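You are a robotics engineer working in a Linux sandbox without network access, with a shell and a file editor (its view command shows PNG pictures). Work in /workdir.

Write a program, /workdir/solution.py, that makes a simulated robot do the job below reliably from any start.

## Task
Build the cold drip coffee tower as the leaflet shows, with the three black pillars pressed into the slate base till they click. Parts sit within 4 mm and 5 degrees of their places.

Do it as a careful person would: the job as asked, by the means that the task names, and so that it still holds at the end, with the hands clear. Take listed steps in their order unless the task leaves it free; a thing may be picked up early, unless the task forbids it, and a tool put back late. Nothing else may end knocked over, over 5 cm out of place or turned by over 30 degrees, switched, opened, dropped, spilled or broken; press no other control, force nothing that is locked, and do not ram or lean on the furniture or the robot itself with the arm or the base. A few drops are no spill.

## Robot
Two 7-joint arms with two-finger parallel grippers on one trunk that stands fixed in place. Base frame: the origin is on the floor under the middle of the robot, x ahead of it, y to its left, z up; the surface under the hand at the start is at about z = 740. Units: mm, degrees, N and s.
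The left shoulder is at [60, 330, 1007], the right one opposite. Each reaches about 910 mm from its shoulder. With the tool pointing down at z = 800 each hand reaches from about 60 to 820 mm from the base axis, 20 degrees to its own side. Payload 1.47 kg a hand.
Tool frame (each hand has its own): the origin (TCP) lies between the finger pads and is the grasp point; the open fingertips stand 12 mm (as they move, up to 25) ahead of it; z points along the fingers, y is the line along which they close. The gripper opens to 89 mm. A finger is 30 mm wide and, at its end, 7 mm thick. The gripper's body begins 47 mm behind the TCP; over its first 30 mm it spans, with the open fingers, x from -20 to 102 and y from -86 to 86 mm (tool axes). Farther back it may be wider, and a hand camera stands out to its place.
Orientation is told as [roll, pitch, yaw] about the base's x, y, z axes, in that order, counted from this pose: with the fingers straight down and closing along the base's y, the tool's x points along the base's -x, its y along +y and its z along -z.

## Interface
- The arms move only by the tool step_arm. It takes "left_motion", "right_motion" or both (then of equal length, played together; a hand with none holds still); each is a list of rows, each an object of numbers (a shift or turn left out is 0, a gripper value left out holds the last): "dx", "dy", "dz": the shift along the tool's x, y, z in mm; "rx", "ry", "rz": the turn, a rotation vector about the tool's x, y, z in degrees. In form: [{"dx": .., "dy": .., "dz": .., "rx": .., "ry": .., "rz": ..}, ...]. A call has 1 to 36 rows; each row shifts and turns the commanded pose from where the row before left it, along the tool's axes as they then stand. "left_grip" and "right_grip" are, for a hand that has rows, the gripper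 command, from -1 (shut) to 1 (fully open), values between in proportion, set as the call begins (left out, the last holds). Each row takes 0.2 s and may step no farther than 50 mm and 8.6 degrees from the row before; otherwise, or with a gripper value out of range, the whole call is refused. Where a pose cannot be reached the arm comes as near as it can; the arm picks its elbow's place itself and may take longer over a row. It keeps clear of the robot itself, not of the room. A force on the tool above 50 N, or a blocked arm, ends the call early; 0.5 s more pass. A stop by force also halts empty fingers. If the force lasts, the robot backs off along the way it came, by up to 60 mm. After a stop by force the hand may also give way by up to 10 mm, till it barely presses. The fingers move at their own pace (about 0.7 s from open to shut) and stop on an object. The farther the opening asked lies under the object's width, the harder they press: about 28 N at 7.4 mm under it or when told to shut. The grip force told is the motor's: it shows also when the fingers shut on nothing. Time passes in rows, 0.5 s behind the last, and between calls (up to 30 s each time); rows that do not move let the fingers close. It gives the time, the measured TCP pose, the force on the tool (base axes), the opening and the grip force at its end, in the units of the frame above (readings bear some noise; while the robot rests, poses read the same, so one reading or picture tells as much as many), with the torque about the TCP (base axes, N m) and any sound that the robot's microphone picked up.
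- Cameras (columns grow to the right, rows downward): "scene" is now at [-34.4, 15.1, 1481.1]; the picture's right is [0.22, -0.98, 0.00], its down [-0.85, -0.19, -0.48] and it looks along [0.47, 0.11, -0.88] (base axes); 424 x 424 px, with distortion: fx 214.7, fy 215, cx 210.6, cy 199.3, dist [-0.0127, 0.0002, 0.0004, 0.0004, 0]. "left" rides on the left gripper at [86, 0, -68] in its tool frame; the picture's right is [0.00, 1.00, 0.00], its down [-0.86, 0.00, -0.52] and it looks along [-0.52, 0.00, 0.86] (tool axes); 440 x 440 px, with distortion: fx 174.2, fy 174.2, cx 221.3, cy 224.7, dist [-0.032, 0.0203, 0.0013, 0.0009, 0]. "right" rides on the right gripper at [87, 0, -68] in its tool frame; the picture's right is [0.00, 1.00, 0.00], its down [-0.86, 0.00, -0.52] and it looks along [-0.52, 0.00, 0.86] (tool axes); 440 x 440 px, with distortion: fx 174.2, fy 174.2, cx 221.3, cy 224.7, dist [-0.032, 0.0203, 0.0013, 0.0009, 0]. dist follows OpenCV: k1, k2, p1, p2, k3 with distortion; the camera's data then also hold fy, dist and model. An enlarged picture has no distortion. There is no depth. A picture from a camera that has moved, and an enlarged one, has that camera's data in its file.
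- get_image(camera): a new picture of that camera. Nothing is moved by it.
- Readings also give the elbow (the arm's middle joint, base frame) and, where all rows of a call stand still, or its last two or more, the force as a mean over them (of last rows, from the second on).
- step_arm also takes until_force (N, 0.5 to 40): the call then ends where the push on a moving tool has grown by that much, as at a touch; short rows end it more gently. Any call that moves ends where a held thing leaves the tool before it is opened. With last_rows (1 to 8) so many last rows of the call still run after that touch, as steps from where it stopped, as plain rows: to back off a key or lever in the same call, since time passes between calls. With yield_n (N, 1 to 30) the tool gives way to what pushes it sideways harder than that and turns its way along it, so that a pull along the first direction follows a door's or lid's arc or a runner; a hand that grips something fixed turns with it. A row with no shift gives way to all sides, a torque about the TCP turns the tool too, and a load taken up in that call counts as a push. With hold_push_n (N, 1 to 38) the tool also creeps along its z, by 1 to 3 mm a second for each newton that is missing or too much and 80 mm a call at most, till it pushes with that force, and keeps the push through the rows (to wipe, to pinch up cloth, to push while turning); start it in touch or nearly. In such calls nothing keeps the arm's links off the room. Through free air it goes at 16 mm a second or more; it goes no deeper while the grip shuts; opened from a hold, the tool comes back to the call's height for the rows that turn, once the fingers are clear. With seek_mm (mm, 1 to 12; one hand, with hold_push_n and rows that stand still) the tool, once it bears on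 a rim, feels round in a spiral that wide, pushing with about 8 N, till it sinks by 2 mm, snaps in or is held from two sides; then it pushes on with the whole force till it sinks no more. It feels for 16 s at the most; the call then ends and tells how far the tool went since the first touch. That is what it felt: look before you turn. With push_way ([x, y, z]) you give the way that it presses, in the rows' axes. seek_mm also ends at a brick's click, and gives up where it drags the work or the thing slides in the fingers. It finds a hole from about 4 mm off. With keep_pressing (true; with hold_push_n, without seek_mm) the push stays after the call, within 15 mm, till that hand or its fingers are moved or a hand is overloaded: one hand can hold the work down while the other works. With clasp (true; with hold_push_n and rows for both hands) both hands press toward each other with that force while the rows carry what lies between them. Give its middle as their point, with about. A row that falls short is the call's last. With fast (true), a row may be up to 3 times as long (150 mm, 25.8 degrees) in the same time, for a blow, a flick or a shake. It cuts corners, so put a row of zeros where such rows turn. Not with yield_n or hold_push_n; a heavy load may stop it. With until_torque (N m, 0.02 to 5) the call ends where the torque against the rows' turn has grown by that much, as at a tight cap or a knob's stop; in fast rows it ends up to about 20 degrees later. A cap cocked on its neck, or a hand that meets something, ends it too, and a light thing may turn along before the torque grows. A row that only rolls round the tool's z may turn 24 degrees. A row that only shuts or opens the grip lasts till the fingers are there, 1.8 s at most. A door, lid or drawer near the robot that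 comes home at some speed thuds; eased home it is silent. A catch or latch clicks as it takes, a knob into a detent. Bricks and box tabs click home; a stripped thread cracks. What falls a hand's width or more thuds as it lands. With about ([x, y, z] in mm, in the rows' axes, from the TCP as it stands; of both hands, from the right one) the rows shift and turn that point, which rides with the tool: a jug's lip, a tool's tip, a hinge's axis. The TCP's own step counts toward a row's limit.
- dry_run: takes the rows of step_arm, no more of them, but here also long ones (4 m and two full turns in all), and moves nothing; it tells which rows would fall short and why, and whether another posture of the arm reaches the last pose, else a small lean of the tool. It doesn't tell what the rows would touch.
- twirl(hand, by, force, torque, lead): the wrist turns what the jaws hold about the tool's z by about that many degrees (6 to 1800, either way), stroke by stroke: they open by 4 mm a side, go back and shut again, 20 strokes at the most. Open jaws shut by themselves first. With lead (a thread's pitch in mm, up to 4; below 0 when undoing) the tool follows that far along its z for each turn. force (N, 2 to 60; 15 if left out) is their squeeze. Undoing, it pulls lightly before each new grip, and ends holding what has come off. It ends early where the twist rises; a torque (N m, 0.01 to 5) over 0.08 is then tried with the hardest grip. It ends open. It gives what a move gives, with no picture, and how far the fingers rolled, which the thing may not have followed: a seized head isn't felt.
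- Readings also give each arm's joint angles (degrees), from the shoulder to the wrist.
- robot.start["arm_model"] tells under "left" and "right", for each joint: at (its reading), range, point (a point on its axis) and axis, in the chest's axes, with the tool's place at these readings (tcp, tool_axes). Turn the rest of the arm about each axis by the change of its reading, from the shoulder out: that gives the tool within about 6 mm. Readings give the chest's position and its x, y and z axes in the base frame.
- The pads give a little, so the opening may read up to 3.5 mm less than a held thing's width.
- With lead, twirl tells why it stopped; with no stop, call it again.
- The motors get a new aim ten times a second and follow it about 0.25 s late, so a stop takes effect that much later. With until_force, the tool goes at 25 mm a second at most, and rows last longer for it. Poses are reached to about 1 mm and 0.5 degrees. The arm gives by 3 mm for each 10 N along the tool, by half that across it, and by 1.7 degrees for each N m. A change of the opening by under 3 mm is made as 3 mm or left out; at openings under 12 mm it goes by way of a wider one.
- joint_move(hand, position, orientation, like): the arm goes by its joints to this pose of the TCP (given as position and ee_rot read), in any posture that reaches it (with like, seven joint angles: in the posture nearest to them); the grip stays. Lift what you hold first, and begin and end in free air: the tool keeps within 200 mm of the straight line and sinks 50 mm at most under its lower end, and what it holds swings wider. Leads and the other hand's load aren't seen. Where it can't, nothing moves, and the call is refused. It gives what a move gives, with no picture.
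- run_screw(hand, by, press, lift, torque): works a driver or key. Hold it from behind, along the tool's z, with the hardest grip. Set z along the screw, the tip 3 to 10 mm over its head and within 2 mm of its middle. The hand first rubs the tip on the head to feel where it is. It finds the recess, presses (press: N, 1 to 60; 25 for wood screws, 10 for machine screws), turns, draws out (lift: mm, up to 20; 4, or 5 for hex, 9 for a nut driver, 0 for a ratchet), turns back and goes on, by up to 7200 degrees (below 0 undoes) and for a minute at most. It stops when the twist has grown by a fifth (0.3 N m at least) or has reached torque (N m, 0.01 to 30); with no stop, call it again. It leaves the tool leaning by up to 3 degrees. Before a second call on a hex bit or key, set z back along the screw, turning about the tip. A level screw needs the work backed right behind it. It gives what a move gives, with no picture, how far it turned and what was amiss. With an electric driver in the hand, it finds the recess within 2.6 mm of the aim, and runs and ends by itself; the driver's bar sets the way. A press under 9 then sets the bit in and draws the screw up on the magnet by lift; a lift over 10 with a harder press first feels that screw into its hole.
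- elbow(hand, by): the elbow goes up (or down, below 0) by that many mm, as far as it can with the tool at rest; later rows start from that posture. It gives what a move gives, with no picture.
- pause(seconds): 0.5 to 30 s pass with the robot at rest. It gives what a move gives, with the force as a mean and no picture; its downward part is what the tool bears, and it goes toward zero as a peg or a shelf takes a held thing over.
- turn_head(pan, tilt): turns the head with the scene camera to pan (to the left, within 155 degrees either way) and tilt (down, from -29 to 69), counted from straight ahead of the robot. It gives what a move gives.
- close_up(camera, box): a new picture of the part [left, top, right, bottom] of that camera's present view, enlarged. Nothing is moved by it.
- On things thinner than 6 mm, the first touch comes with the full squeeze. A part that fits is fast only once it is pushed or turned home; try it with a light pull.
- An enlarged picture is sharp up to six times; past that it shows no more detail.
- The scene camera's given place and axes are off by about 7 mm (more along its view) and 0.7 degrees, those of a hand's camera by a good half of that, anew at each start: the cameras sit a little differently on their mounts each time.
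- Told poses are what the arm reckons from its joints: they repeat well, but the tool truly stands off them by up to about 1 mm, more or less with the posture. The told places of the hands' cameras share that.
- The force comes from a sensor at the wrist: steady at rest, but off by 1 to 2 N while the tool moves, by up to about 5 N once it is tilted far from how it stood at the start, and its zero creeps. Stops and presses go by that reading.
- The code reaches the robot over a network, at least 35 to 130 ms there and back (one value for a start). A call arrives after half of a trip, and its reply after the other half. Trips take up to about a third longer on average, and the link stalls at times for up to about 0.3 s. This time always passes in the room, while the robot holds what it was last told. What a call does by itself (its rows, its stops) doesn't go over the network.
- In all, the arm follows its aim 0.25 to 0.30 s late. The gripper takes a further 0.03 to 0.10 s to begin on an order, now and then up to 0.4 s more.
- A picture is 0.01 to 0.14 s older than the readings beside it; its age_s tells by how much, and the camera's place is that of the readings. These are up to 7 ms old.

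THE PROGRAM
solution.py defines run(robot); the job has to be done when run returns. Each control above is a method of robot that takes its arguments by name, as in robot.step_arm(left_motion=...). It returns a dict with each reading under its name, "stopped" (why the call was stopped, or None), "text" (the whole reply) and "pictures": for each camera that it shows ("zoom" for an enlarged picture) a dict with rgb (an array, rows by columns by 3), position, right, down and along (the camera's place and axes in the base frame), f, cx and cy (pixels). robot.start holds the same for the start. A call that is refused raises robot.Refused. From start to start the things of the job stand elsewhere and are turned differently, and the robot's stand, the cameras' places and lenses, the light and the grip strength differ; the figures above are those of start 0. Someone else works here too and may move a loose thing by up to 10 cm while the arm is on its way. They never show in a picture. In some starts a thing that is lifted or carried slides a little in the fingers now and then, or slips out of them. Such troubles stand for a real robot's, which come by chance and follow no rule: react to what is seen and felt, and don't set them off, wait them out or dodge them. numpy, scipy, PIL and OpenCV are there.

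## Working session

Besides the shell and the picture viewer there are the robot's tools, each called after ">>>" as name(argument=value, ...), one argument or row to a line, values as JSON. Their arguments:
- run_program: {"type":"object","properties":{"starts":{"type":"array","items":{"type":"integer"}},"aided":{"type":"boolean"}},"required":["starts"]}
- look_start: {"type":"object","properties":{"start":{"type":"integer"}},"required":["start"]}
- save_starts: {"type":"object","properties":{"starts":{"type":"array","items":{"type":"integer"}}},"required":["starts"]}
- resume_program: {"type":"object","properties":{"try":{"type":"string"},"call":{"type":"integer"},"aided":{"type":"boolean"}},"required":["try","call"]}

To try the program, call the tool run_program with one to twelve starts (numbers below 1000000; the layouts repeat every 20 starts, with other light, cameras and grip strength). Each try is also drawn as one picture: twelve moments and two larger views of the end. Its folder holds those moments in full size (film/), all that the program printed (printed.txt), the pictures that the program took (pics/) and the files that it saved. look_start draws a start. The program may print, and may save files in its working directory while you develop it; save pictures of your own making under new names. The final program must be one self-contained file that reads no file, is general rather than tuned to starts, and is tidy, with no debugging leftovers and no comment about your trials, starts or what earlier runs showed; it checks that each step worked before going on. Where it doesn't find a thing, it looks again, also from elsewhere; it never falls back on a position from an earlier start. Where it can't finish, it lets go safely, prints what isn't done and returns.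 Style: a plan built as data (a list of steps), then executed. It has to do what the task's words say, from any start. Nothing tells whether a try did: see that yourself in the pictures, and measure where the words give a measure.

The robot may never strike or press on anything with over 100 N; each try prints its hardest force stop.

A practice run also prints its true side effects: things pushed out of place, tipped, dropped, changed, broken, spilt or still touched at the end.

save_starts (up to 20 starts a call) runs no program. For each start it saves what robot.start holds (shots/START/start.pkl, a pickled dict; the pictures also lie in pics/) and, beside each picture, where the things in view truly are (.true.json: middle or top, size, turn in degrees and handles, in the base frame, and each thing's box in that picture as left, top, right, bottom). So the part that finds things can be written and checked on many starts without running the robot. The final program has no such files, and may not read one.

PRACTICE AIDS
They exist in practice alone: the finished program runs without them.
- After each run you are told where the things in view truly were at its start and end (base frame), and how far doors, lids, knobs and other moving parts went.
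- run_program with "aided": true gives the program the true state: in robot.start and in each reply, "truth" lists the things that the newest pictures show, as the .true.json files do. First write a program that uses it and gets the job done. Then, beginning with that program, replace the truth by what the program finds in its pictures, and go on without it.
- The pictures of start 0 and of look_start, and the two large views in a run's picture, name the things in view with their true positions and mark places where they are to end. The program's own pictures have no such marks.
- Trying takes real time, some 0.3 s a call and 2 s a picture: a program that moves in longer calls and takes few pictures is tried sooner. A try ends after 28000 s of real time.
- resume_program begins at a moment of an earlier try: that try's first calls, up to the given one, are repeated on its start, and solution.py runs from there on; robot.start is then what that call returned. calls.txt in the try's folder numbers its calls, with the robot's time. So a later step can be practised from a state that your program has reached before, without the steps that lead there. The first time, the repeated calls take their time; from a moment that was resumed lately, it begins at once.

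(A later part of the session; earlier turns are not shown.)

```bash
cd /workdir && cat src/g_build.py | head -260
```

```text
# ---------------------------------------------------------------- getting about

MARGIN = 18.0


class Mover:
    """Takes the hands about without touching anything, and to where their cameras see what is wanted."""

    def __init__(self, robot):
        self.arms = [Arm(robot, "left"), Arm(robot, "right")]
        self.scene = Scene()

    def other(self, arm):
        return self.arms[1 - self.arms.index(arm)]

    def arms_for(self, point):
        """Both arms, first the one on whose side of the base the point lies."""
        return sorted(self.arms, key=lambda arm: arm.inward * (point[1] - self.scene.base.pose[1, 3]))

    def lifts(self, arm, poses):
        """How far each pose has to rise for the hand and its load to be clear of everything."""
        return lift_needed(apply(poses, arm.skin()), self.scene.besides(arm.load), MARGIN)

    def above(self, arm, pose):
        return raised(pose, self.lifts(arm, pose[None])[0])

    def travel(self, arm, goal):
        """Goes over whatever lies between, and ends as near over the goal as is clear."""
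        goal = self.above(arm, goal)
        way = arm.straight_way(goal)
        heights = way[:, 2, 3] + self.lifts(arm, way)
        index = np.arange(len(way))
        slopes = np.linspace(-16, 16, 33)[:, None, None]
        way[:, 2, 3] = (heights + slopes * (index[:, None] - index)).max(2).min(0)
        if distance(way[0], arm.aim) > 3:
            arm.go(way[0], pace=15)
        arm.go(*way[1:], pace=22 if arm.load else 30)
        if distance(way[-1], goal) > 3:
            arm.go(goal, pace=15)

    def park(self, arm):
        """Takes an arm out of the other's way, over the near outer corner of the board on its side."""
        pose = arm.facing_out(self.scene.board_of(arm).point(340) - (140, arm.inward * 130, 0), 5)
        if distance(arm.aim, pose) > 5:
            self.travel(arm, pose)
            if abs(arm.joints[2]) > 12:
                arm.swing_to(pose)

    def stand_off(self, arm, point, away, twist):
        """Takes the hand to where its camera has the point in the free part of its picture, if it can get there."""
        seen_at = apply(arm.camera.mount, away * unit(np.array([0, -0.25, 1])))
        poses = np.array([arm.facing_out(point, lean) @ turn(z=twist * arm.inward) @ shift(*-seen_at)
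                          for lean in range(0, 50, 5)])
        poses[:, 2, 3] += self.lifts(arm, poses)
        rays = unit(point - apply(poses, arm.camera.mount[:3, 3]))
        costs = arm.postures(poses)[2] + 25 * length(rays[:, :2]) ** 2
        if np.isinf(costs.min()):
            return False
        self.park(self.other(arm))
        self.travel(arm, poses[costs.argmin()])
        return True

    def views(self, arm, point, outline, standpoints):
        """Pictures of what lies inside an outline, for each distance and twist of the hand."""
        return [arm.camera.look(outline) for away, twist in standpoints if self.stand_off(arm, point, away, twist)]

    def overview(self, ahead, inward):
        """A wide picture from each hand, high over the table."""
        for arm in self.arms:
            arm.go(raised(arm.aim, max(TABLE + 370 - arm.aim[2, 3], 1)))
        for arm in self.arms[::-1]:
            arm.swing_to(arm.facing_out(arm.shoulder * (1, 1, 0) + (ahead, arm.inward * inward, TABLE + 370), 25))
        return [arm.camera.look_at(self.scene.table) for arm in self.arms]

    def survey(self, ahead, inward, twist):
        """Finds everything on the table, and how the cameras sit on the hands."""
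        scene = self.scene
        scene.find_furniture(self.overview(ahead, inward))
        for arm in self.arms:
            self.park(arm)
        for arm in self.arms[::-1]:
            board, base = scene.board_of(arm), scene.base
            outline = apply(board.pose, BOARD.outline(60, 1, inset=-30)[0])
            kit = self.views(arm, board.point(30), outline, ((440, twist), (400, twist + 70)))
            outline = apply(base.pose, BASE.solids[0].outline(12, 1, inset=-15)[0])
            scene.calibrate(self.views(arm, base.point(24), outline, ((260, 100), (330, 0), (200, 0), (260, -100))))
            scene.find_kit(board, kit)

    def look_round(self):
        for standpoint in ((400, 0, 0), (320, 100, -40), (470, 60, 35)):
            try:
                return self.survey(*standpoint)
            except Failure as failure:
                trouble = failure
        raise trouble

    def scan(self, thing, centre, span, away, twist):
        """Looks round a point from two sides for where a thing may be."""
        outline = centre + circle(0, span + max(thing.kind.radius, thing.kind.height / 2)).outline(0, 1)[0]
        views = self.views(self.arms_for(centre)[0], centre, outline, ((away, twist), (away - 30, twist + 80)))
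        return self.scene.sightings(thing, views, centre, span) if views else []

    def look_for(self, thing):
        """Looks for a thing that is not where it was: round that place, then farther off, and closely where it seems to be."""
        last = np.array([*thing.middle[:2], TABLE + 30])
        for (x, y), twist in product(((0, 0), (0, 220), (0, -220), (180, 0), (-180, 0)), (-30, -80)):
            places = [Thing(thing.kind, match.pose).middle for match in self.scan(thing, last + (x, y, 0), 130, 380, twist)]
            for place in places[:1] + [place for place in places[1:3] if length(place - places[0]) > 40][:1]:
                for match in self.scan(thing, place, 36, 240, twist)[:1]:
                    if match.share > SURE and match.share + match.colour / 2 > 0.62:
                        thing.pose = match.pose
                        return self.scene.bring_to_rest(thing)
        raise Gone(f"the {thing.kind.name} is nowhere to be seen")


# ---------------------------------------------------------------- building

LEANS = (0, 12, 22, 32, 42)
SPINS = range(0, 360, 10)
SIDE_GRASPS = (*product((-120, -105, -90, -75, 90, 105, 120), (0, 12)), (-60, 15), (75, 15))
SIDE_STEPS = ((0, 0), (1.8, 0), (-0.9, 1.6), (-0.9, -1.6))
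PLAY = 0.7
MOST_FAILURES = 7


class Builder(Mover):
    """`tower` holds the parts that are in place, by their steps; `lost` those things that have to be looked for."""

    def __init__(self, robot):
        super().__init__(robot)
        self.refused, self.chance = robot.Refused, np.random.default_rng(0)
        self.tower, self.lost, self.begun, self.failures = {}, [], None, 0

    def carriers(self, step):
        return [self.tower[below] for below in step.onto] or [self.scene.base]

    def seat(self, step):
        """The pose that the step's part is to have, from the places at which it meets its carriers.
        It uses some of the fit's play to come nearer to its spot on the base, so that errors do not add up."""
        points = np.array([apply(carrier.pose @ shift(z=step.depth), step.seat) for carrier in self.carriers(step)])
        pose = shift(*points.mean(0) - (0, 0, step.depth))
        if len(points) > 1:
            spots, found = np.array(PILLAR_SPOTS) @ (1, 1j), points[:, :2] @ (1, 1j)
            yaw = np.angle(np.vdot(spots - spots.mean(), found - found.mean()), deg=True)
            pose = pose @ turn(z=yaw) @ shift(-spots.mean().real, -spots.mean().imag)
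        off = (apply(self.scene.base.pose, (*step.spot, 24)) - pose[:3, 3])[:2]
        return shift(*unit(off) * min(length(off) / 3, PLAY)) @ pose

    def misplacement(self, step, thing):
        """How far the part is from its seat at its foot, at its top, or at a pillar's hole."""
        points = [(0, 0, 0), (0, 0, thing.kind.height)] if thing.kind.round else [(*spot, 0) for spot in PILLAR_SPOTS]
        return length(apply(thing.pose, points) - apply(self.seat(step), points)).max()

    def confirm(self, arm, things):
        """Measures the things from where the hand is; those that are not there count as lost."""
        missing = self.scene.measure(arm, things)
        if any(thing in self.tower.values() for thing in missing):
            self.lost.append(self.scene.base)
        fast = [thing for step, thing in self.tower.items() if step.click]
        self.lost += [thing for thing in missing if thing not in fast]
        if missing:
            raise Failure(f"the {missing[0].kind.name} is not where it was")

    # -- choosing a grasp

    def costs(self, arm, thing, poses, grasps, left_out=()):
        """How awkward it is to have the hand at the part, and to come down to it, for each pose and grasp.
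        After failures chance plays a part, so that the same thing is not tried over and over."""
        tools, opening = poses @ grasps, jaw_opening(thing.kind, grasps[0])
        points, body = apply(tools, hand_skin(opening)), apply(tools @ inverse(grasps), thing.kind.skin)
        room = clearance(points, self.scene.besides(thing, *left_out), 20)
        hovers = tools.copy()
        both = np.concatenate([points, body - (0, 0, SLIDE)], 1)
        hovers[:, 2, 3] += np.maximum(lift_needed(both, self.scene.besides(thing), MARGIN), 60)
        strain = np.maximum(arm.postures(tools)[2], arm.postures(hovers)[2])
        costs = strain + ((20 - room) / 5) ** 2 + self.failures * self.chance.random(len(tools))
        drift = np.abs(tools[:, 2, 1]) * (body[..., 2].max(1) - points[..., 2].min(1))
        between_fingers = drift < (opening - jaw_width(thing.kind, grasps[0])) / 2 - 3
        return np.where((room > 1) & between_fingers & (tools[:, 2, 2] < -0.6), costs, np.inf)

    def best_spin(self, arm, step, thing, grasp):
        """The cost of the easiest way that the part may be turned in its seat, and that turn."""
        turns = np.array([turn(z=spin) for spin in (SPINS if thing.kind.round else (0,))])
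        costs = self.costs(arm, thing, self.seat(step) @ turns, grasp[None], self.carriers(step))
        return costs.min(), turns[costs.argmin()]

    def placing_cost(self, arm, step, thing, grasp):
        return self.best_spin(arm, step, thing, grasp)[0] + ((180 - tilt(grasp)) / 16) ** 2

    def grasps(self, arm, step, thing):
        """Ways to take the part, with their costs. One that has fallen over is taken from the side."""
        kind = thing.kind
        for lean, spins, higher in product(LEANS, [SPINS] if kind.round else [(0,), (180,)], (0, 0.28)):
            grasps = np.array([grasp_pose(kind, spin, lean, higher * kind.overlap) for spin in spins])
            costs = self.costs(arm, thing, thing.pose, grasps) + 100 * higher
            if np.isfinite(costs.min()):
                yield costs.min() + self.placing_cost(arm, step, thing, grasps[costs.argmin()]), grasps[costs.argmin()]
        for lean, lower in SIDE_GRASPS if kind.round and tilt(thing.pose) > 35 else ():
            grasps = np.array([side_grasp(kind, spin, lean, lower) for spin in SPINS])
            costs = self.costs(arm, thing, thing.pose, grasps) + 10 * (1 + (thing.pose @ grasps)[:, 2, 2])
            yield costs.min() + ((abs(lean) - 90) / 15) ** 2 + lower / 4, grasps[costs.argmin()]

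    def choose(self, step):
        """The part, arm and grasp with which the step is easiest. A part that has been begun with goes first."""
        loose = [part for part in self.scene.parts if part.kind is step.kind and part not in self.tower.values()]
        options = []
        for thing in loose:
            for arm in self.arms_for(thing.middle):
                found = [(cost + 100 * (thing is not self.begun), thing, arm, grasp)
                         for cost, grasp in self.grasps(arm, step, thing) if np.isfinite(cost)]
                options += found
                if found:
                    break
        if not options:
            self.lost += loose[:1]
            raise Failure(f"no hand can bring the {step.kind.name} to its place")
        return min(options, key=lambda option: option[0])[1:]

    # -- taking

    def hover(self, arm, thing, grasp, pose):
        opening = jaw_opening(thing.kind, grasp)
        if abs(arm.opening - opening) > 2:
            arm.grip(opening)
        self.travel(arm, pose)

    def close_on(self, arm, thing, grasp, start=None):
        """Goes to a part from a start, or else from straight above, and shuts the fingers."""
        tool, opening = thing.pose @ grasp, arm.opening
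        arm.go(raised(tool, arm.gap(tool)) if start is None else start, pace=8)
        arm.go(tool, pace=5, until_force=6)
        arm.settle(tool, (0, 0, 15))
        off = inverse(arm.pose) @ tool
        arm.grip(0)
        if abs(arm.opening - jaw_width(thing.kind, grasp)) > 4:
            arm.grip(opening)
            raise Failure(f"the fingers missed the {thing.kind.name}")
        arm.load, arm.hold = thing, shift(off[0, 3], 0, off[2, 3]) @ inverse(grasp)
        arm.gripped, arm.source = arm.opening, arm.pose

    def fetch(self, step):
        """Picks up a part for the step, and returns the arm that holds it."""
        thing, arm, grasp = self.choose(step)
        self.begun = thing
        self.park(self.other(arm))
        tops = [carrier.point(carrier.kind.height) for carrier in self.carriers(step)]
        if len(tops) > 1 and self.stand_off(arm, np.mean(tops, 0), 210, 0):
            self.confirm(arm, self.carriers(step))
        self.hover(arm, thing, grasp, raised(thing.pose @ grasp, 50))
        self.confirm(arm, [thing])
        self.scene.bring_to_rest(thing)
        try:
            self.close_on(arm, thing, grasp)
        except Failure:
            self.lost.append(thing)
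            raise
        arm.go(raised(arm.aim, 28), pace=4, until_force=10)
        height = thing.middle[2]
        self.scene.measure_load(arm)
        if height - thing.middle[2] > 3 + thing.kind.overlap / 8:
```

```bash
cd /workdir && cat src/g_build.py | tail -n +261; cat src/h_plan.py; cat tmp/dev_log.py tmp/dev_shift.py
```

```text
            self.set_down(arm)
            raise Failure(f"the {thing.kind.name} has slid in the fingers")
        return arm

    def meeting(self, giver, step):
        """Where a hand best holds out its load, with the top toward the other hand, and that hand's grasp."""
        taker, thing, given = self.other(giver), giver.load, inverse(giver.hold)
        lean = min(LEANS, key=lambda lean: self.placing_cost(taker, step, thing, grasp_pose(thing.kind, 0, lean)))
        grasps = np.array([grasp_pose(thing.kind, spin, lean) for spin in SPINS[::3]])
        room = np.minimum(room_between_hands(thing.kind, given, grasps), 8)
        slanted = np.array([shift(380, 0, TABLE + 350) @ turn(x=slant * taker.inward) for slant in (20, 35, 50, 65)])
        poses = turned(slanted, SPINS[::2])
        costs = np.where(room > 1, (8 - room) ** 2, np.inf)
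        for arm, tools in ((giver, poses[:, None] @ given), (taker, poses[:, None] @ grasps)):
            strain = arm.postures(tools.reshape(-1, 4, 4))[2].reshape(len(poses), -1)
            costs = costs + np.where(tools[..., 1, 2] * arm.inward > 0.3, strain, np.inf)
        if np.isinf(costs.min()):
            self.put_back(giver)
            raise Failure(f"the hands cannot pass the {thing.kind.name} between them")
        pose, grasp = np.unravel_index(costs.argmin(), costs.shape)
        return poses[pose] @ given, grasps[grasp]

    def hand_over(self, giver, step):
        """Passes a part that is held from the side to the other hand, which takes it from its top."""
        taker, thing = self.other(giver), giver.load
        offer, grasp = self.meeting(giver, step)
        self.park(taker)
        self.travel(giver, shift(*offer[:3, 3]) @ tool_turn(heading_of(offer), 0))
        self.travel(giver, offer)
        self.scene.measure_load(giver)
        start = thing.pose @ raised(grasp, thing.kind.overlap + 20)
        self.hover(taker, thing, grasp, start)
        self.close_on(taker, thing, grasp, start)
        taker.source = taker.facing_out(raised(giver.source, thing.kind.grip[2])[:3, 3], 180 - tilt(grasp))
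        giver.release()
        giver.go(giver.aim @ shift(z=-100), pace=10)
        return taker

    # -- placing

    def put(self, arm, step):
        """Carries the load to its seat, looks at both, and sets it in."""
        self.park(self.other(arm))
        cost, spin = self.best_spin(arm, step, arm.load, inverse(arm.hold))
        if np.isinf(cost):
            self.put_back(arm)
            raise Failure(f"the {step.name} cannot be brought to its place as it is held")

        def seated():
            return self.seat(step) @ spin @ inverse(arm.hold)

        aside = shift(*-50 * unit(seated()[:3, 0] * (1, 1, 0)))
        self.travel(arm, aside @ raised(seated(), step.depth + 30))
        self.confirm(arm, self.carriers(step))
        self.scene.measure_load(arm)
        self.travel(arm, seated())
        for x, y in SIDE_STEPS:
            over = shift(x, y, step.depth + 3) @ seated()
            arm.go(over, pace=5, until_force=6)
            arm.settle(over, arm.foot)
            if (self.press_home if step.click else self.lower)(arm, seated()):
                return
            arm.go(raised(arm.aim, over[2, 3] + 3 - arm.aim[2, 3]), pace=4)
            self.scene.measure_load(arm)
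        raise Failure(f"the {step.name} does not go into its place")

    def lower(self, arm, seated):
        """Goes down till the load bears, and leans on it a little. Tells whether it has gone in."""
        while True:
            arm.move(raised(arm.aim, -arm.gap(seated) - 4), pace=1.2, until_force=3.5)
            touch = arm.gap(seated)
            if touch > 2.5:
                arm.move(raised(arm.aim, -3), pace=1.5)
            if arm.gap(seated) <= 2.5 or arm.gap(seated) > touch - 1.5:
                return arm.gap(seated) <= 2.5

    def press_home(self, arm, seated):
        """Finds the hole under the load, and presses it in. Tells whether it has clicked."""
        arm.clicked, free = False, arm.force[2]
        arm.move(raised(arm.aim, -arm.gap(seated)), pace=1.2, until_force=3.5)
        arm.push(seated, free + 8)
        if arm.gap(seated) > 9:
            arm.move(arm.pose, pace=6)
            arm.seek()
        if arm.gap(seated) < 9.5:
            arm.push(seated, free + 45)
        arm.move(raised(arm.pose, -1), pace=6)
        return arm.clicked

    def let_go(self, arm, carriers=()):
        """Opens the fingers, just high enough for them to clear the load's carriers, and backs off."""
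        opened = hand_skin(jaw_opening(arm.load.kind, arm.hold))
        rise = lift_needed(apply(arm.pose[None], opened), carriers, 2)[0]
        thing, resting = arm.load, arm.load.pose
        if rise > 0:
            arm.go(raised(arm.aim, rise), pace=3)
        arm.release()
        thing.pose = resting
        arm.go(self.above(arm, raised(arm.aim, 30)), pace=6)

    def set_down(self, arm):
        """Lowers the load from over the place that it was taken from, and lets go."""
        arm.move(raised(arm.source, -30), pace=3, until_force=4)
        self.let_go(arm)

    def put_back(self, arm):
        self.travel(arm, arm.source)
        self.set_down(arm)

    def straighten(self, arm, step, pillar):
        """A pillar can click in askew; then it is taken again and set upright."""
        grasp = inverse(arm.hold)
        for _ in range(3):
            self.confirm(arm, [self.scene.base])
            self.confirm(arm, [pillar])
            if self.misplacement(step, pillar) < 2:
                return
            self.close_on(arm, pillar, grasp)
            wanted = self.seat(step) @ turn(z=bearing(pillar.pose[:3, 0])) @ inverse(arm.hold)
            wanted = raised(wanted, arm.gap(wanted))
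            arm.move(wanted, pace=1)
            arm.move(arm.correction(wanted), pace=1)
            self.let_go(arm)

    # -- one step after the other

    def carry_out(self, step):
        arm = next((arm for arm in self.arms if arm.load), None)
        if arm and arm.load.kind is not step.kind:
            return self.put_back(arm)
        arm = arm or self.fetch(step)
        if is_sideways(arm.hold):
            arm = self.hand_over(arm, step)
        thing = arm.load
        self.put(arm, step)
        if step.click:
            self.tower[step] = thing
        self.let_go(arm, self.carriers(step))
        if step.click:
            return self.straighten(arm, step, thing)
        self.confirm(arm, [thing])
        if self.misplacement(step, thing) > 4:
            raise Failure(f"the {step.name} does not sit right")
        self.tower[step] = thing

    def back_off(self):
        """Takes the hands up clear of everything. A load that has left the fingers counts as lost."""
        for arm in self.arms:
            arm.rest()
            if arm.load and arm.opening < 5:
                self.lost.append(arm.load)
                arm.release()
            elif arm.load:
                self.scene.measure_load(arm)
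            lift = self.lifts(arm, arm.aim[None])[0]
            if lift > 2:
                arm.go(raised(arm.aim, lift), pace=5, until_force=10)

    def find_lost(self):
        """Looks for the lost things. The tower goes with its base; a part that has left the tower is put in anew."""
        while self.lost:
            thing, before = self.lost[0], self.lost[0].pose
            self.look_for(thing)
            self.lost.pop(0)
            if thing is self.scene.base:
                for part in self.tower.values():
                    part.pose = thing.pose @ inverse(before) @ part.pose
            elif distance(thing.pose, before) > 10:
                self.tower = {step: part for step, part in self.tower.items() if part is not thing}

    def undone(self, plan):
        return [step for step in plan if step not in self.tower]

    def build(self, plan):
        """Carries out the first step that is not done, till none is left or one has failed too often."""
        most_done = 0
        while self.undone(plan):
            try:
                if self.failures:
                    self.back_off()
                    self.find_lost()
                self.carry_out(self.undone(plan)[0])
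                if len(self.tower) > most_done:
                    most_done, self.failures = len(self.tower), 0
            except (Failure, self.refused) as failure:
                self.failures += 1
                if self.failures > MOST_FAILURES or isinstance(failure, Gone):
                    raise

    def withdraw(self):
        """Sets down whatever is still held, and takes both hands away."""
        self.back_off()
        for arm in sorted(self.arms, key=lambda arm: not arm.load):
            if arm.load:
                self.put_back(arm)
            self.park(arm)
# ---------------------------------------------------------------- the plan, in the leaflet's order

@dataclass(frozen=True, eq=False)
class Step:
    """A part goes `depth` deep into its `seat`, given in the frame of the parts that it goes `onto`, or of the base."""
    name: str
    kind: Kind
    onto: tuple
    seat: tuple
    depth: float
    click: bool = False

    @property
    def spot(self):
        """Where the part belongs on the base, seen from above."""
        return self.onto[0].spot if len(self.onto) == 1 else self.seat[:2]


ORDINALS = ("first", "second", "third")
PLAN = [
    Step("beaker", BEAKER, (), (0, 0, 24), 6),
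    *(black := [Step(f"{ordinal} black pillar", BLACK_PILLAR, (), (*spot, 12), 12, click=True)
                for ordinal, spot in zip(ORDINALS, PILLAR_SPOTS)]),
    lower_deck := Step("lower deck", DECK, black, (0, 0, 107), 23),
    cup := Step("grounds cup", CUP, [lower_deck], (0, 0, -12), 22),
    Step("drip screen", SCREEN, [cup], (0, 0, 50), 17),
    *(brass := [Step(f"{ordinal} brass pillar", BRASS_PILLAR, [below], (0, 0, 117), 13)
                for ordinal, below in zip(ORDINALS, black)]),
    upper_deck := Step("upper deck", DECK, brass, (0, 0, 85), 14),
    tank := Step("water tank", TANK, [upper_deck], (0, 0, -24), 9),
    Step("lid", LID, [tank], (0, 0, 89), 7),
]


def run(robot):
    builder = Builder(robot)
    try:
        builder.look_round()
        builder.build(PLAN)
    except (Failure, robot.Refused) as failure:
        print(f"Gave up: {failure}. Not done: {', '.join(step.name for step in builder.undone(PLAN))}.")
    try:
        if builder.scene.base:
            builder.withdraw()
    except (Failure, robot.Refused) as failure:
        print(f"The hands could not be taken clear: {failure}.")
# ---- dev: logging wrapper
import pickle, time, traceback
LOGF = open('log.txt', 'w')
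def log(*a):
    print(*a, file=LOGF, flush=True)
KINDS = {k.name: k for k in (BASE, DECK, BLACK_PILLAR, BRASS_PILLAR, BEAKER, CUP, SCREEN, TANK, LID, PEG_BOARD, RACK_BOARD)}
class Spy:
    def __init__(s, robot):
        s.r = robot; s.start = robot.start; s.Refused = robot.Refused; s.n = 0; s.truth = robot.start.get('truth') or []; s.clock = 0; s.calls=[]
    def __getattr__(s, name):
        def call(**kw):
            try: r = getattr(s.r, name)(**kw)
            except s.Refused as e: log('REFUSED', name, e); raise
            s.n += 1; s.clock = r.get('clock', s.clock)
            if r.get('truth'): s.truth = r['truth']
            s.calls.append((s.n, name, {k: v for k, v in r.items() if k not in ('pictures', 'text')}))
            h = 'left' if 'left_motion' in kw or kw.get('hand') == 'left' or kw.get('camera') == 'left' else 'right'
            extra = [l for l in r['text'].split('\n') if not l.startswith(('left_', 'right_', 'clock', 'chest', 'head', 'left j', 'right j'))]
            if name in ('get_image', 'close_up'): log(f'  #{s.n} {s.clock} {name} {h}')
            elif name == 'dry_run': log(f'  #{s.n}', extra)
            else:
                o = {k: (round(v,2) if isinstance(v,float) else v) for k, v in kw.items() if not k.endswith('motion') and k not in ('like', 'position', 'orientation', 'hand', 'push_way')}
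                x = ' '.join(extra).replace('the force on the tool changed by as much as was asked', 'touch').split('; the commanded')[0]
                log(f'  #{s.n} {s.clock} {h[0]} n{len(kw.get(h + "_motion", []))}', o or '', r[h + '_position'], r[h + '_ee_rot'], 'F', r[h + '_ft_force'], 'M', r[h + '_wrist_torque'], 'op', r[h + '_opening'], 'J', np.round(r[h + '_joint angles']).astype(int).tolist(), x[:200])
                if 'heard' in r['text'] and 'snap' not in r['text']: log('HEARD', s.n, [l for l in extra if 'heard' in l])
            return r
        return call
def truth_pose(t):
    k = KINDS[t['name']]; c = np.array(t['centre'], float)
    yaw = t['yaw'] + (90 if 'board' in t['name'] else 0)
    P = shift(*c) @ turn(y=-t['tilt'] if t['tilt'] > 8 else 0) @ turn(z=yaw)
    return P @ shift(0, -{'slate base': 7.5, 'walnut deck': 15.5}.get(t['name'], 0), -t['size'][2] / 2)
SHOTS = []
def versus(kind, pose):
    c = apply(pose, (0, {'slate base': 7.5, 'walnut deck': 15.5}.get(kind.name, 0), kind.height / 2))
    T = [t for t in SPY.truth if t['name'] == kind.name]
    if not T: return ''
    t = min(T, key=lambda t: length(c - t['centre']))
    return f"err {(c - t['centre']).round(1)} ttilt {t['tilt']}"
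_view = View.__init__
def _v(self, camera, picture):
    _view(self, camera, picture); arm = camera.arm; S = BUILDER.scene
    things = [t for t in (S.base, *S.boards, *S.parts) if t]
    SHOTS.append(dict(tag=STACK[-1] if STACK else '', stack=list(STACK), side=arm.side, pic=picture, opening=arm.opening, truth=SPY.truth, n=SPY.n, error=camera.error,
                      world=[(t.kind.name, t.pose) for t in things], load=things.index(arm.load) if arm.load else None, hold=arm.hold))
View.__init__ = _v
_srun = Search.run
def _s(self, *g):
    t0 = time.process_time(); m = _srun(self, *g); mid = (0, 0, self.kind.height / 2)
    moved = (apply(m.pose, mid) - (apply(g[0], mid) if len(g) == 1 else 0)).round(1)
    if 'measure_load' in STACK: return m
    log(f'    see[{len(SHOTS) - 1}] {self.kind.name} share {m.share:.2f} n{m.seen} col {m.colour:.2f} {"moved" if len(g) == 1 else "at"} {moved} tilt {tilt(m.pose):.1f}', versus(self.kind, m.pose), f'{time.process_time() - t0:.0f}s')
    return m
Search.run = _s
_ml = Scene.measure_load
def _ml2(self, arm):
    before = arm.load.middle; _ml(self, arm)
    log(f'    load[{len(SHOTS) - 1}] {arm.load.kind.name} moved {(arm.load.middle - before).round(1)} tilt {tilt(arm.load.pose):.1f}', versus(arm.load.kind, arm.load.pose))
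Scene.measure_load = _ml2
_ch = Builder.choose
def _ch2(self, step):
    thing, arm, grasp = r = _ch(self, step); log(f'    chose {arm.side} lean {180 - tilt(grasp):.0f} at {thing.middle.round()} tilt {tilt(thing.pose):.0f}'); return r
Builder.choose = _ch2
_mis = Builder.misplacement
def _m(self, step, thing):
    v = _mis(self, step, thing); log(f'    misplaced {v:.1f}'); return v
Builder.misplacement = _m
_init = Builder.__init__
def _i(self, robot):
    global BUILDER
    BUILDER = self; _init(self, robot)
Builder.__init__ = _i
_run = run
def run(robot):
    global SPY
    SPY = Spy(robot)
    t0 = time.process_time()
    try: _run(SPY)
    except Exception: log(traceback.format_exc()); print(traceback.format_exc()[-600:])
    finally:
        pickle.dump(dict(shots=SHOTS, calls=SPY.calls, start={k: v for k, v in robot.start.items()}), open('data.pkl', 'wb'))
        print('calls', SPY.n, 'clock', SPY.clock, 'cpu', round(time.process_time() - t0), 'pics', len(SHOTS), 'failures', FAILS)
STACK, FAILS = [], []
def _trace(cls, name, quiet=False):
    f = getattr(cls, name)
    def g(self, *a, **k):
        if not quiet: log(name.upper(), *[getattr(x, 'name', None) or getattr(getattr(x, 'kind', None), 'name', None) or getattr(x, 'side', '') for x in a], getattr(self, 'side', ''))
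        STACK.append(name)
        try: return f(self, *a, **k)
        except Failure as e:
            if not getattr(e, 'told', 0): log('FAILURE in', name, e); FAILS.append(str(e)[4:44]); e.told = 1
            raise
        finally: STACK.pop()
    setattr(cls, name, g)
for _n in ('carry_out', 'hand_over', 'press_home', 'lower', 'put_back', 'survey', 'look_for', 'back_off', 'straighten', 'withdraw'): _trace(Builder, _n)
for _n in ('fetch', 'put', 'let_go', 'overview', 'close_on'): _trace(Builder, _n, True)
for _n in ('measure', 'measure_load'): _trace(Scene, _n, True)
_trace(Arm, 'seek')
_cal = Scene.calibrate
def _c(self, views):
    _cal(self, views); e = views[0].camera.error; log('  camera', e[:3, 3].round(1), rotation_vector(e).round(2), 'base', versus(BASE, self.base.pose))
Scene.calibrate = _c
# ---- dev: makes the program's belief wrong, as if someone had moved a thing
SH = dict(done=set(), rng=None)
_co3 = Builder.carry_out
def _co4(self, step):
    if SH['rng'] is None:
        SH['rng'] = np.random.default_rng(int(abs(SPY.start['pictures']['left']['rgb'].astype(int).sum())))
        SH['base'] = PLAN[SH['rng'].integers(0, 6)].name
        SH['parts'] = {PLAN[i].name for i in SH['rng'].choice([0, 1, 4, 5, 6, 7, 11, 12], 3, replace=False)}
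    if step.name not in SH['done']:
        SH['done'].add(step.name); rng = SH['rng']
        if step.name == SH['base']:
            b = self.scene.base; D = shift(rng.choice([-1, 1]) * rng.uniform(40, 90), rng.uniform(-15, 15)) @ b.pose @ turn(z=rng.uniform(-20, 20)) @ inverse(b.pose)
            for t in (b, *self.tower.values()): t.pose = D @ t.pose
            log('INJECT base'); FAILS.append('SHIFT base@' + step.name)
        if step.name in SH['parts']:
            t = self.choose(step)[0]; self.begun = t; old = t.pose
            for _ in range(100):
                a = rng.uniform(0, 6.3); t.pose = shift(*rng.uniform(30, 100) * np.array([np.cos(a), np.sin(a)])) @ old
                if clearance(apply(t.pose[None], t.kind.skin), [p for p in self.scene.parts if p is not t])[0] > 30: break
            log('INJECT move', t.kind.name, (t.pose - old)[:2, 3].round()); FAILS.append('SHIFT ' + t.kind.name)
    return _co3(self, step)
Builder.carry_out = _co4
```

```bash
cd /workdir && grep -v '^  #' runs/018_start1025/log.txt | sed -n '/INJECT base/,$p' | cut -c1-170 | head -70
```

```text
INJECT base
CARRY_OUT grounds cup 
    chose right lean 0 at [ 533. -188.  798.] tilt 0
    see[45] grounds cup share 0.49 n253 col 0.44 moved [ 0.1 -0.4  0.1] tilt 0.4 err [0.3 0.5 0.6] ttilt 0 0s
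    load[46] grounds cup moved [-0.2  0.3  0.2] tilt 0.4 err [ 0.9  0.8 -0.4] ttilt 0
    see[47] walnut deck share 0.06 n148 col 0.32 moved [ 2.8 -3.8 -0.1] tilt 0.2 err [-42.7  -1.1   1.2] ttilt 0 0s
FAILURE in put the walnut deck is not where it was
BACK_OFF 
    load[48] grounds cup moved [-0.7  0.5  0.2] tilt 0.3 err [ 0.7 -0.   1. ] ttilt 1
LOOK_FOR slate base 
    see[50] slate base share 0.00 n0 col 0.08 at [453.1 167.1 611.6] tilt 0.0 err [ -59.3    2.2 -143.4] ttilt 0 2s
    see[50] slate base share 0.08 n292 col 0.11 at [554.7 215.  755. ] tilt 0.0 err [48.2 36.4  0. ] ttilt 0 5s
    see[52] slate base share 0.00 n0 col 0.06 at [477.1 155.1 603.6] tilt 0.0 err [ -35.3   -9.8 -151.4] ttilt 0 2s
    see[52] slate base share 0.08 n446 col 0.11 at [535.5 201.4 754.9] tilt 0.0 err [19.  25.7 -0.1] ttilt 0 2s
    see[54] slate base share 0.05 n88 col 0.09 at [471.5 153.8 755.7] tilt 0.0 err [-40.9 -11.1   0.7] ttilt 0 2s
    see[54] slate base share 0.06 n193 col 0.05 at [418.3 131.9 885.6] tilt 0.0 err [-93.2 -32.7 130.6] ttilt 0 1s
    see[56] slate base share 0.00 n0 col 0.08 at [477.1 155.1 691.6] tilt 0.0 err [-35.3  -9.8 -63.4] ttilt 0 2s
    see[56] slate base share 0.14 n220 col 0.09 at [536.6 149.6 754.4] tilt 0.0 err [ 23.1 -15.8  -0.6] ttilt 0 5s
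    see[58] slate base share 0.00 n0 col 0.04 at [477.1 179.1 675.6] tilt 0.0 err [-35.3  14.2 -79.4] ttilt 0 2s
    see[58] slate base share 0.09 n278 col 0.06 at [529.5 148.1 754.9] tilt 0.0 err [ 15.5 -17.5  -0.1] ttilt 0 2s
    see[60] slate base share 0.08 n39 col 0.07 at [459.3 154.5 731.7] tilt 0.0 err [-53.1 -10.4 -23.3] ttilt 0 2s
    see[60] slate base share 0.06 n142 col 0.09 at [509.7 120.4 754.9] tilt 0.0 err [ -0.3 -59.1  -0.1] ttilt 0 2s
    see[62] slate base share 0.00 n0 col 0.16 at [453.1 179.1 603.6] tilt 0.0 err [ -59.3   14.2 -151.4] ttilt 0 2s
    see[62] slate base share 0.22 n623 col 0.11 at [454.2 465.9 766. ] tilt 0.0 err [-55.7 301.4  11. ] ttilt 0 5s
    see[64] slate base share 0.00 n0 col 0.02 at [453.1 179.1 643.6] tilt 0.0 err [ -59.3   14.2 -111.4] ttilt 0 2s
    see[64] slate base share 0.17 n602 col 0.08 at [456.4 450.4 761.2] tilt 0.0 err [-53.6 270.9   6.2] ttilt 0 2s
    see[66] slate base share 0.00 n0 col 0.08 at [453.1 161.1 651.6] tilt 0.0 err [ -59.3   -3.8 -103.4] ttilt 0 2s
    see[66] slate base share 0.05 n201 col 0.03 at [486.9 222.8 885.3] tilt 0.0 err [-23.   58.3 130.3] ttilt 0 2s
    see[68] slate base share 0.00 n0 col 0.11 at [477.1 155.1 667.6] tilt 0.0 err [-35.3  -9.8 -87.4] ttilt 0 2s
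    see[68] slate base share 0.20 n643 col 0.10 at [454.9 446.2 765.6] tilt 0.0 err [-55.1 266.7  10.6] ttilt 0 5s
    see[70] slate base share 0.00 n0 col 0.02 at [465.1 173.1 603.6] tilt 0.0 err [ -47.3    8.2 -151.4] ttilt 0 1s
    see[70] slate base share 0.19 n620 col 0.09 at [458.  472.4 763.1] tilt 0.0 err [-51.9 307.9   8.1] ttilt 0 2s
    see[72] slate base share 0.09 n37 col 0.07 at [459.3 154.6 731.7] tilt 0.0 err [-53.1 -10.2 -23.3] ttilt 0 2s
    see[72] slate base share 0.11 n196 col 0.06 at [522.4 141.5 754.5] tilt 0.0 err [  9.3 -23.6  -0.5] ttilt 0 2s
    see[74] slate base share 0.00 n0 col 0.11 at [471.1 155.1 691.6] tilt 0.0 err [-41.3  -9.8 -63.4] ttilt 0 2s
    see[74] slate base share 0.16 n648 col 0.13 at [565.1  77.8 756.4] tilt 0.0 err [  58.7 -100.7    1.4] ttilt 0 5s
    see[76] slate base share 0.00 n0 col 0.14 at [477.1 179.1 667.6] tilt 0.0 err [-35.3  14.2 -87.4] ttilt 0 2s
    see[76] slate base share 0.19 n485 col 0.10 at [566.3  78.9 755.3] tilt 0.0 err [ 60.2 -99.6   0.3] ttilt 0 2s
    see[78] slate base share 0.00 n0 col 0.07 at [471.1 155.1 619.6] tilt 0.0 err [ -41.3   -9.8 -135.4] ttilt 0 2s
    see[78] slate base share 0.05 n260 col 0.09 at [505.  120.7 754.8] tilt 0.0 err [ -0.8 -45.1  -0.2] ttilt 0 2s
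    see[80] slate base share 0.00 n0 col 0.11 at [477.1 155.1 675.6] tilt 0.0 err [-35.3  -9.8 -79.4] ttilt 0 1s
    see[80] slate base share 0.16 n640 col 0.15 at [565.8  78.3 756. ] tilt 0.0 err [  59.5 -100.2    1. ] ttilt 0 5s
    see[82] slate base share 0.00 n0 col 0.18 at [477.1 167.1 603.6] tilt 0.0 err [ -35.3    2.2 -151.4] ttilt 0 2s
    see[82] slate base share 0.18 n566 col 0.08 at [565.7  78.4 755.1] tilt 0.0 err [  59.5 -100.     0.1] ttilt 0 2s
    see[84] slate base share 0.00 n0 col 0.08 at [453.1 155.1 643.6] tilt 0.0 err [ -59.3   -9.8 -111.4] ttilt 0 1s
    see[84] slate base share 0.13 n191 col 0.05 at [521.8 141.5 754.7] tilt 0.0 err [  8.4 -23.8  -0.3] ttilt 0 1s
    see[86] slate base share 0.00 n0 col 0.07 at [471.1 155.1 683.6] tilt 0.0 err [-41.3  -9.8 -71.4] ttilt 0 1s
    see[86] slate base share 0.18 n492 col 0.10 at [564.8  55.  753.3] tilt 0.0 err [  57.9 -123.8   -1.7] ttilt 0 5s
    see[88] slate base share 0.00 n0 col 0.12 at [477.1 161.1 611.6] tilt 0.0 err [ -35.3   -3.8 -143.4] ttilt 0 2s
    see[88] slate base share 0.19 n499 col 0.11 at [565.5  78.2 755.9] tilt 0.0 err [  59.3 -100.3    0.9] ttilt 0 2s
    see[90] slate base share 0.00 n0 col 0.06 at [471.1 155.1 643.6] tilt 0.0 err [ -41.3   -9.8 -111.4] ttilt 0 2s
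    see[90] slate base share 0.05 n268 col 0.09 at [503.6 121.8 754.5] tilt 0.0 err [ -3.5 -43.3  -0.5] ttilt 0 1s
    see[92] slate base share 0.00 n0 col 0.04 at [453.1 173.1 723.6] tilt 0.0 err [-59.3   8.2 -31.4] ttilt 0 1s
    see[92] slate base share 0.12 n624 col 0.06 at [756.4 206.1 753.3] tilt 0.0 err [239.4  36.7  -1.6] ttilt 0 5s
    see[94] slate base share 0.00 n0 col 0.04 at [471.1 167.1 603.6] tilt 0.0 err [ -41.3    2.2 -151.4] ttilt 0 2s
    see[94] slate base share 0.09 n594 col 0.04 at [743.1 199.4 755.4] tilt 0.0 err [225.6  27.9   0.4] ttilt 0 2s
    see[96] slate base share 0.05 n159 col 0.12 at [477.  161.5 755.7] tilt 0.0 err [-35.3  -3.3   0.7] ttilt 0 2s
    see[96] slate base share 0.11 n236 col 0.03 at [418.3 209.2 886.2] tilt 0.0 err [-94.4  30.2 131.2] ttilt 0 1s
    see[98] slate base share 0.00 n0 col 0.03 at [453.1 179.1 707.6] tilt 0.0 err [-59.3  14.2 -47.4] ttilt 0 1s
    see[98] slate base share 0.15 n644 col 0.13 at [234.9 247.  755.4] tilt 0.0 err [-267.6   74.3    0.4] ttilt 0 5s
    see[100] slate base share 0.00 n0 col 0.09 at [459.1 155.1 691.6] tilt 0.0 err [-53.3  -9.8 -63.4] ttilt 0 2s
    see[100] slate base share 0.05 n320 col 0.04 at [487.  223.7 886. ] tilt 0.0 err [-22.9  59.2 131. ] ttilt 0 1s
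    see[102] slate base share 0.00 n0 col 0.06 at [471.1 179.1 651.6] tilt 0.0 err [ -41.3   14.2 -103.4] ttilt 0 2s
    see[102] slate base share 0.15 n617 col 0.11 at [392.9 238.4 754.6] tilt 0.0 err [-117.2   58.9   -0.4] ttilt 0 5s
    see[104] slate base share 0.00 n0 col 0.13 at [477.1 155.1 603.6] tilt 0.0 err [ -35.3   -9.8 -151.4] ttilt 0 2s
    see[104] slate base share 0.12 n389 col 0.09 at [437.  269.9 754.6] tilt 0.0 err [-78.6  92.9  -0.4] ttilt 0 2s
    see[106] slate base share 0.05 n49 col 0.07 at [465.3 178.6 747.6] tilt 0.0 err [-47.1  13.7  -7.4] ttilt 0 2s
    see[106] slate base share 0.11 n167 col 0.03 at [515.4 213.  885.5] tilt 0.0 err [  4.   33.6 130.5] ttilt 0 2s
FAILURE in look_for the slate base is nowhere to be seen
WITHDRAW 
```

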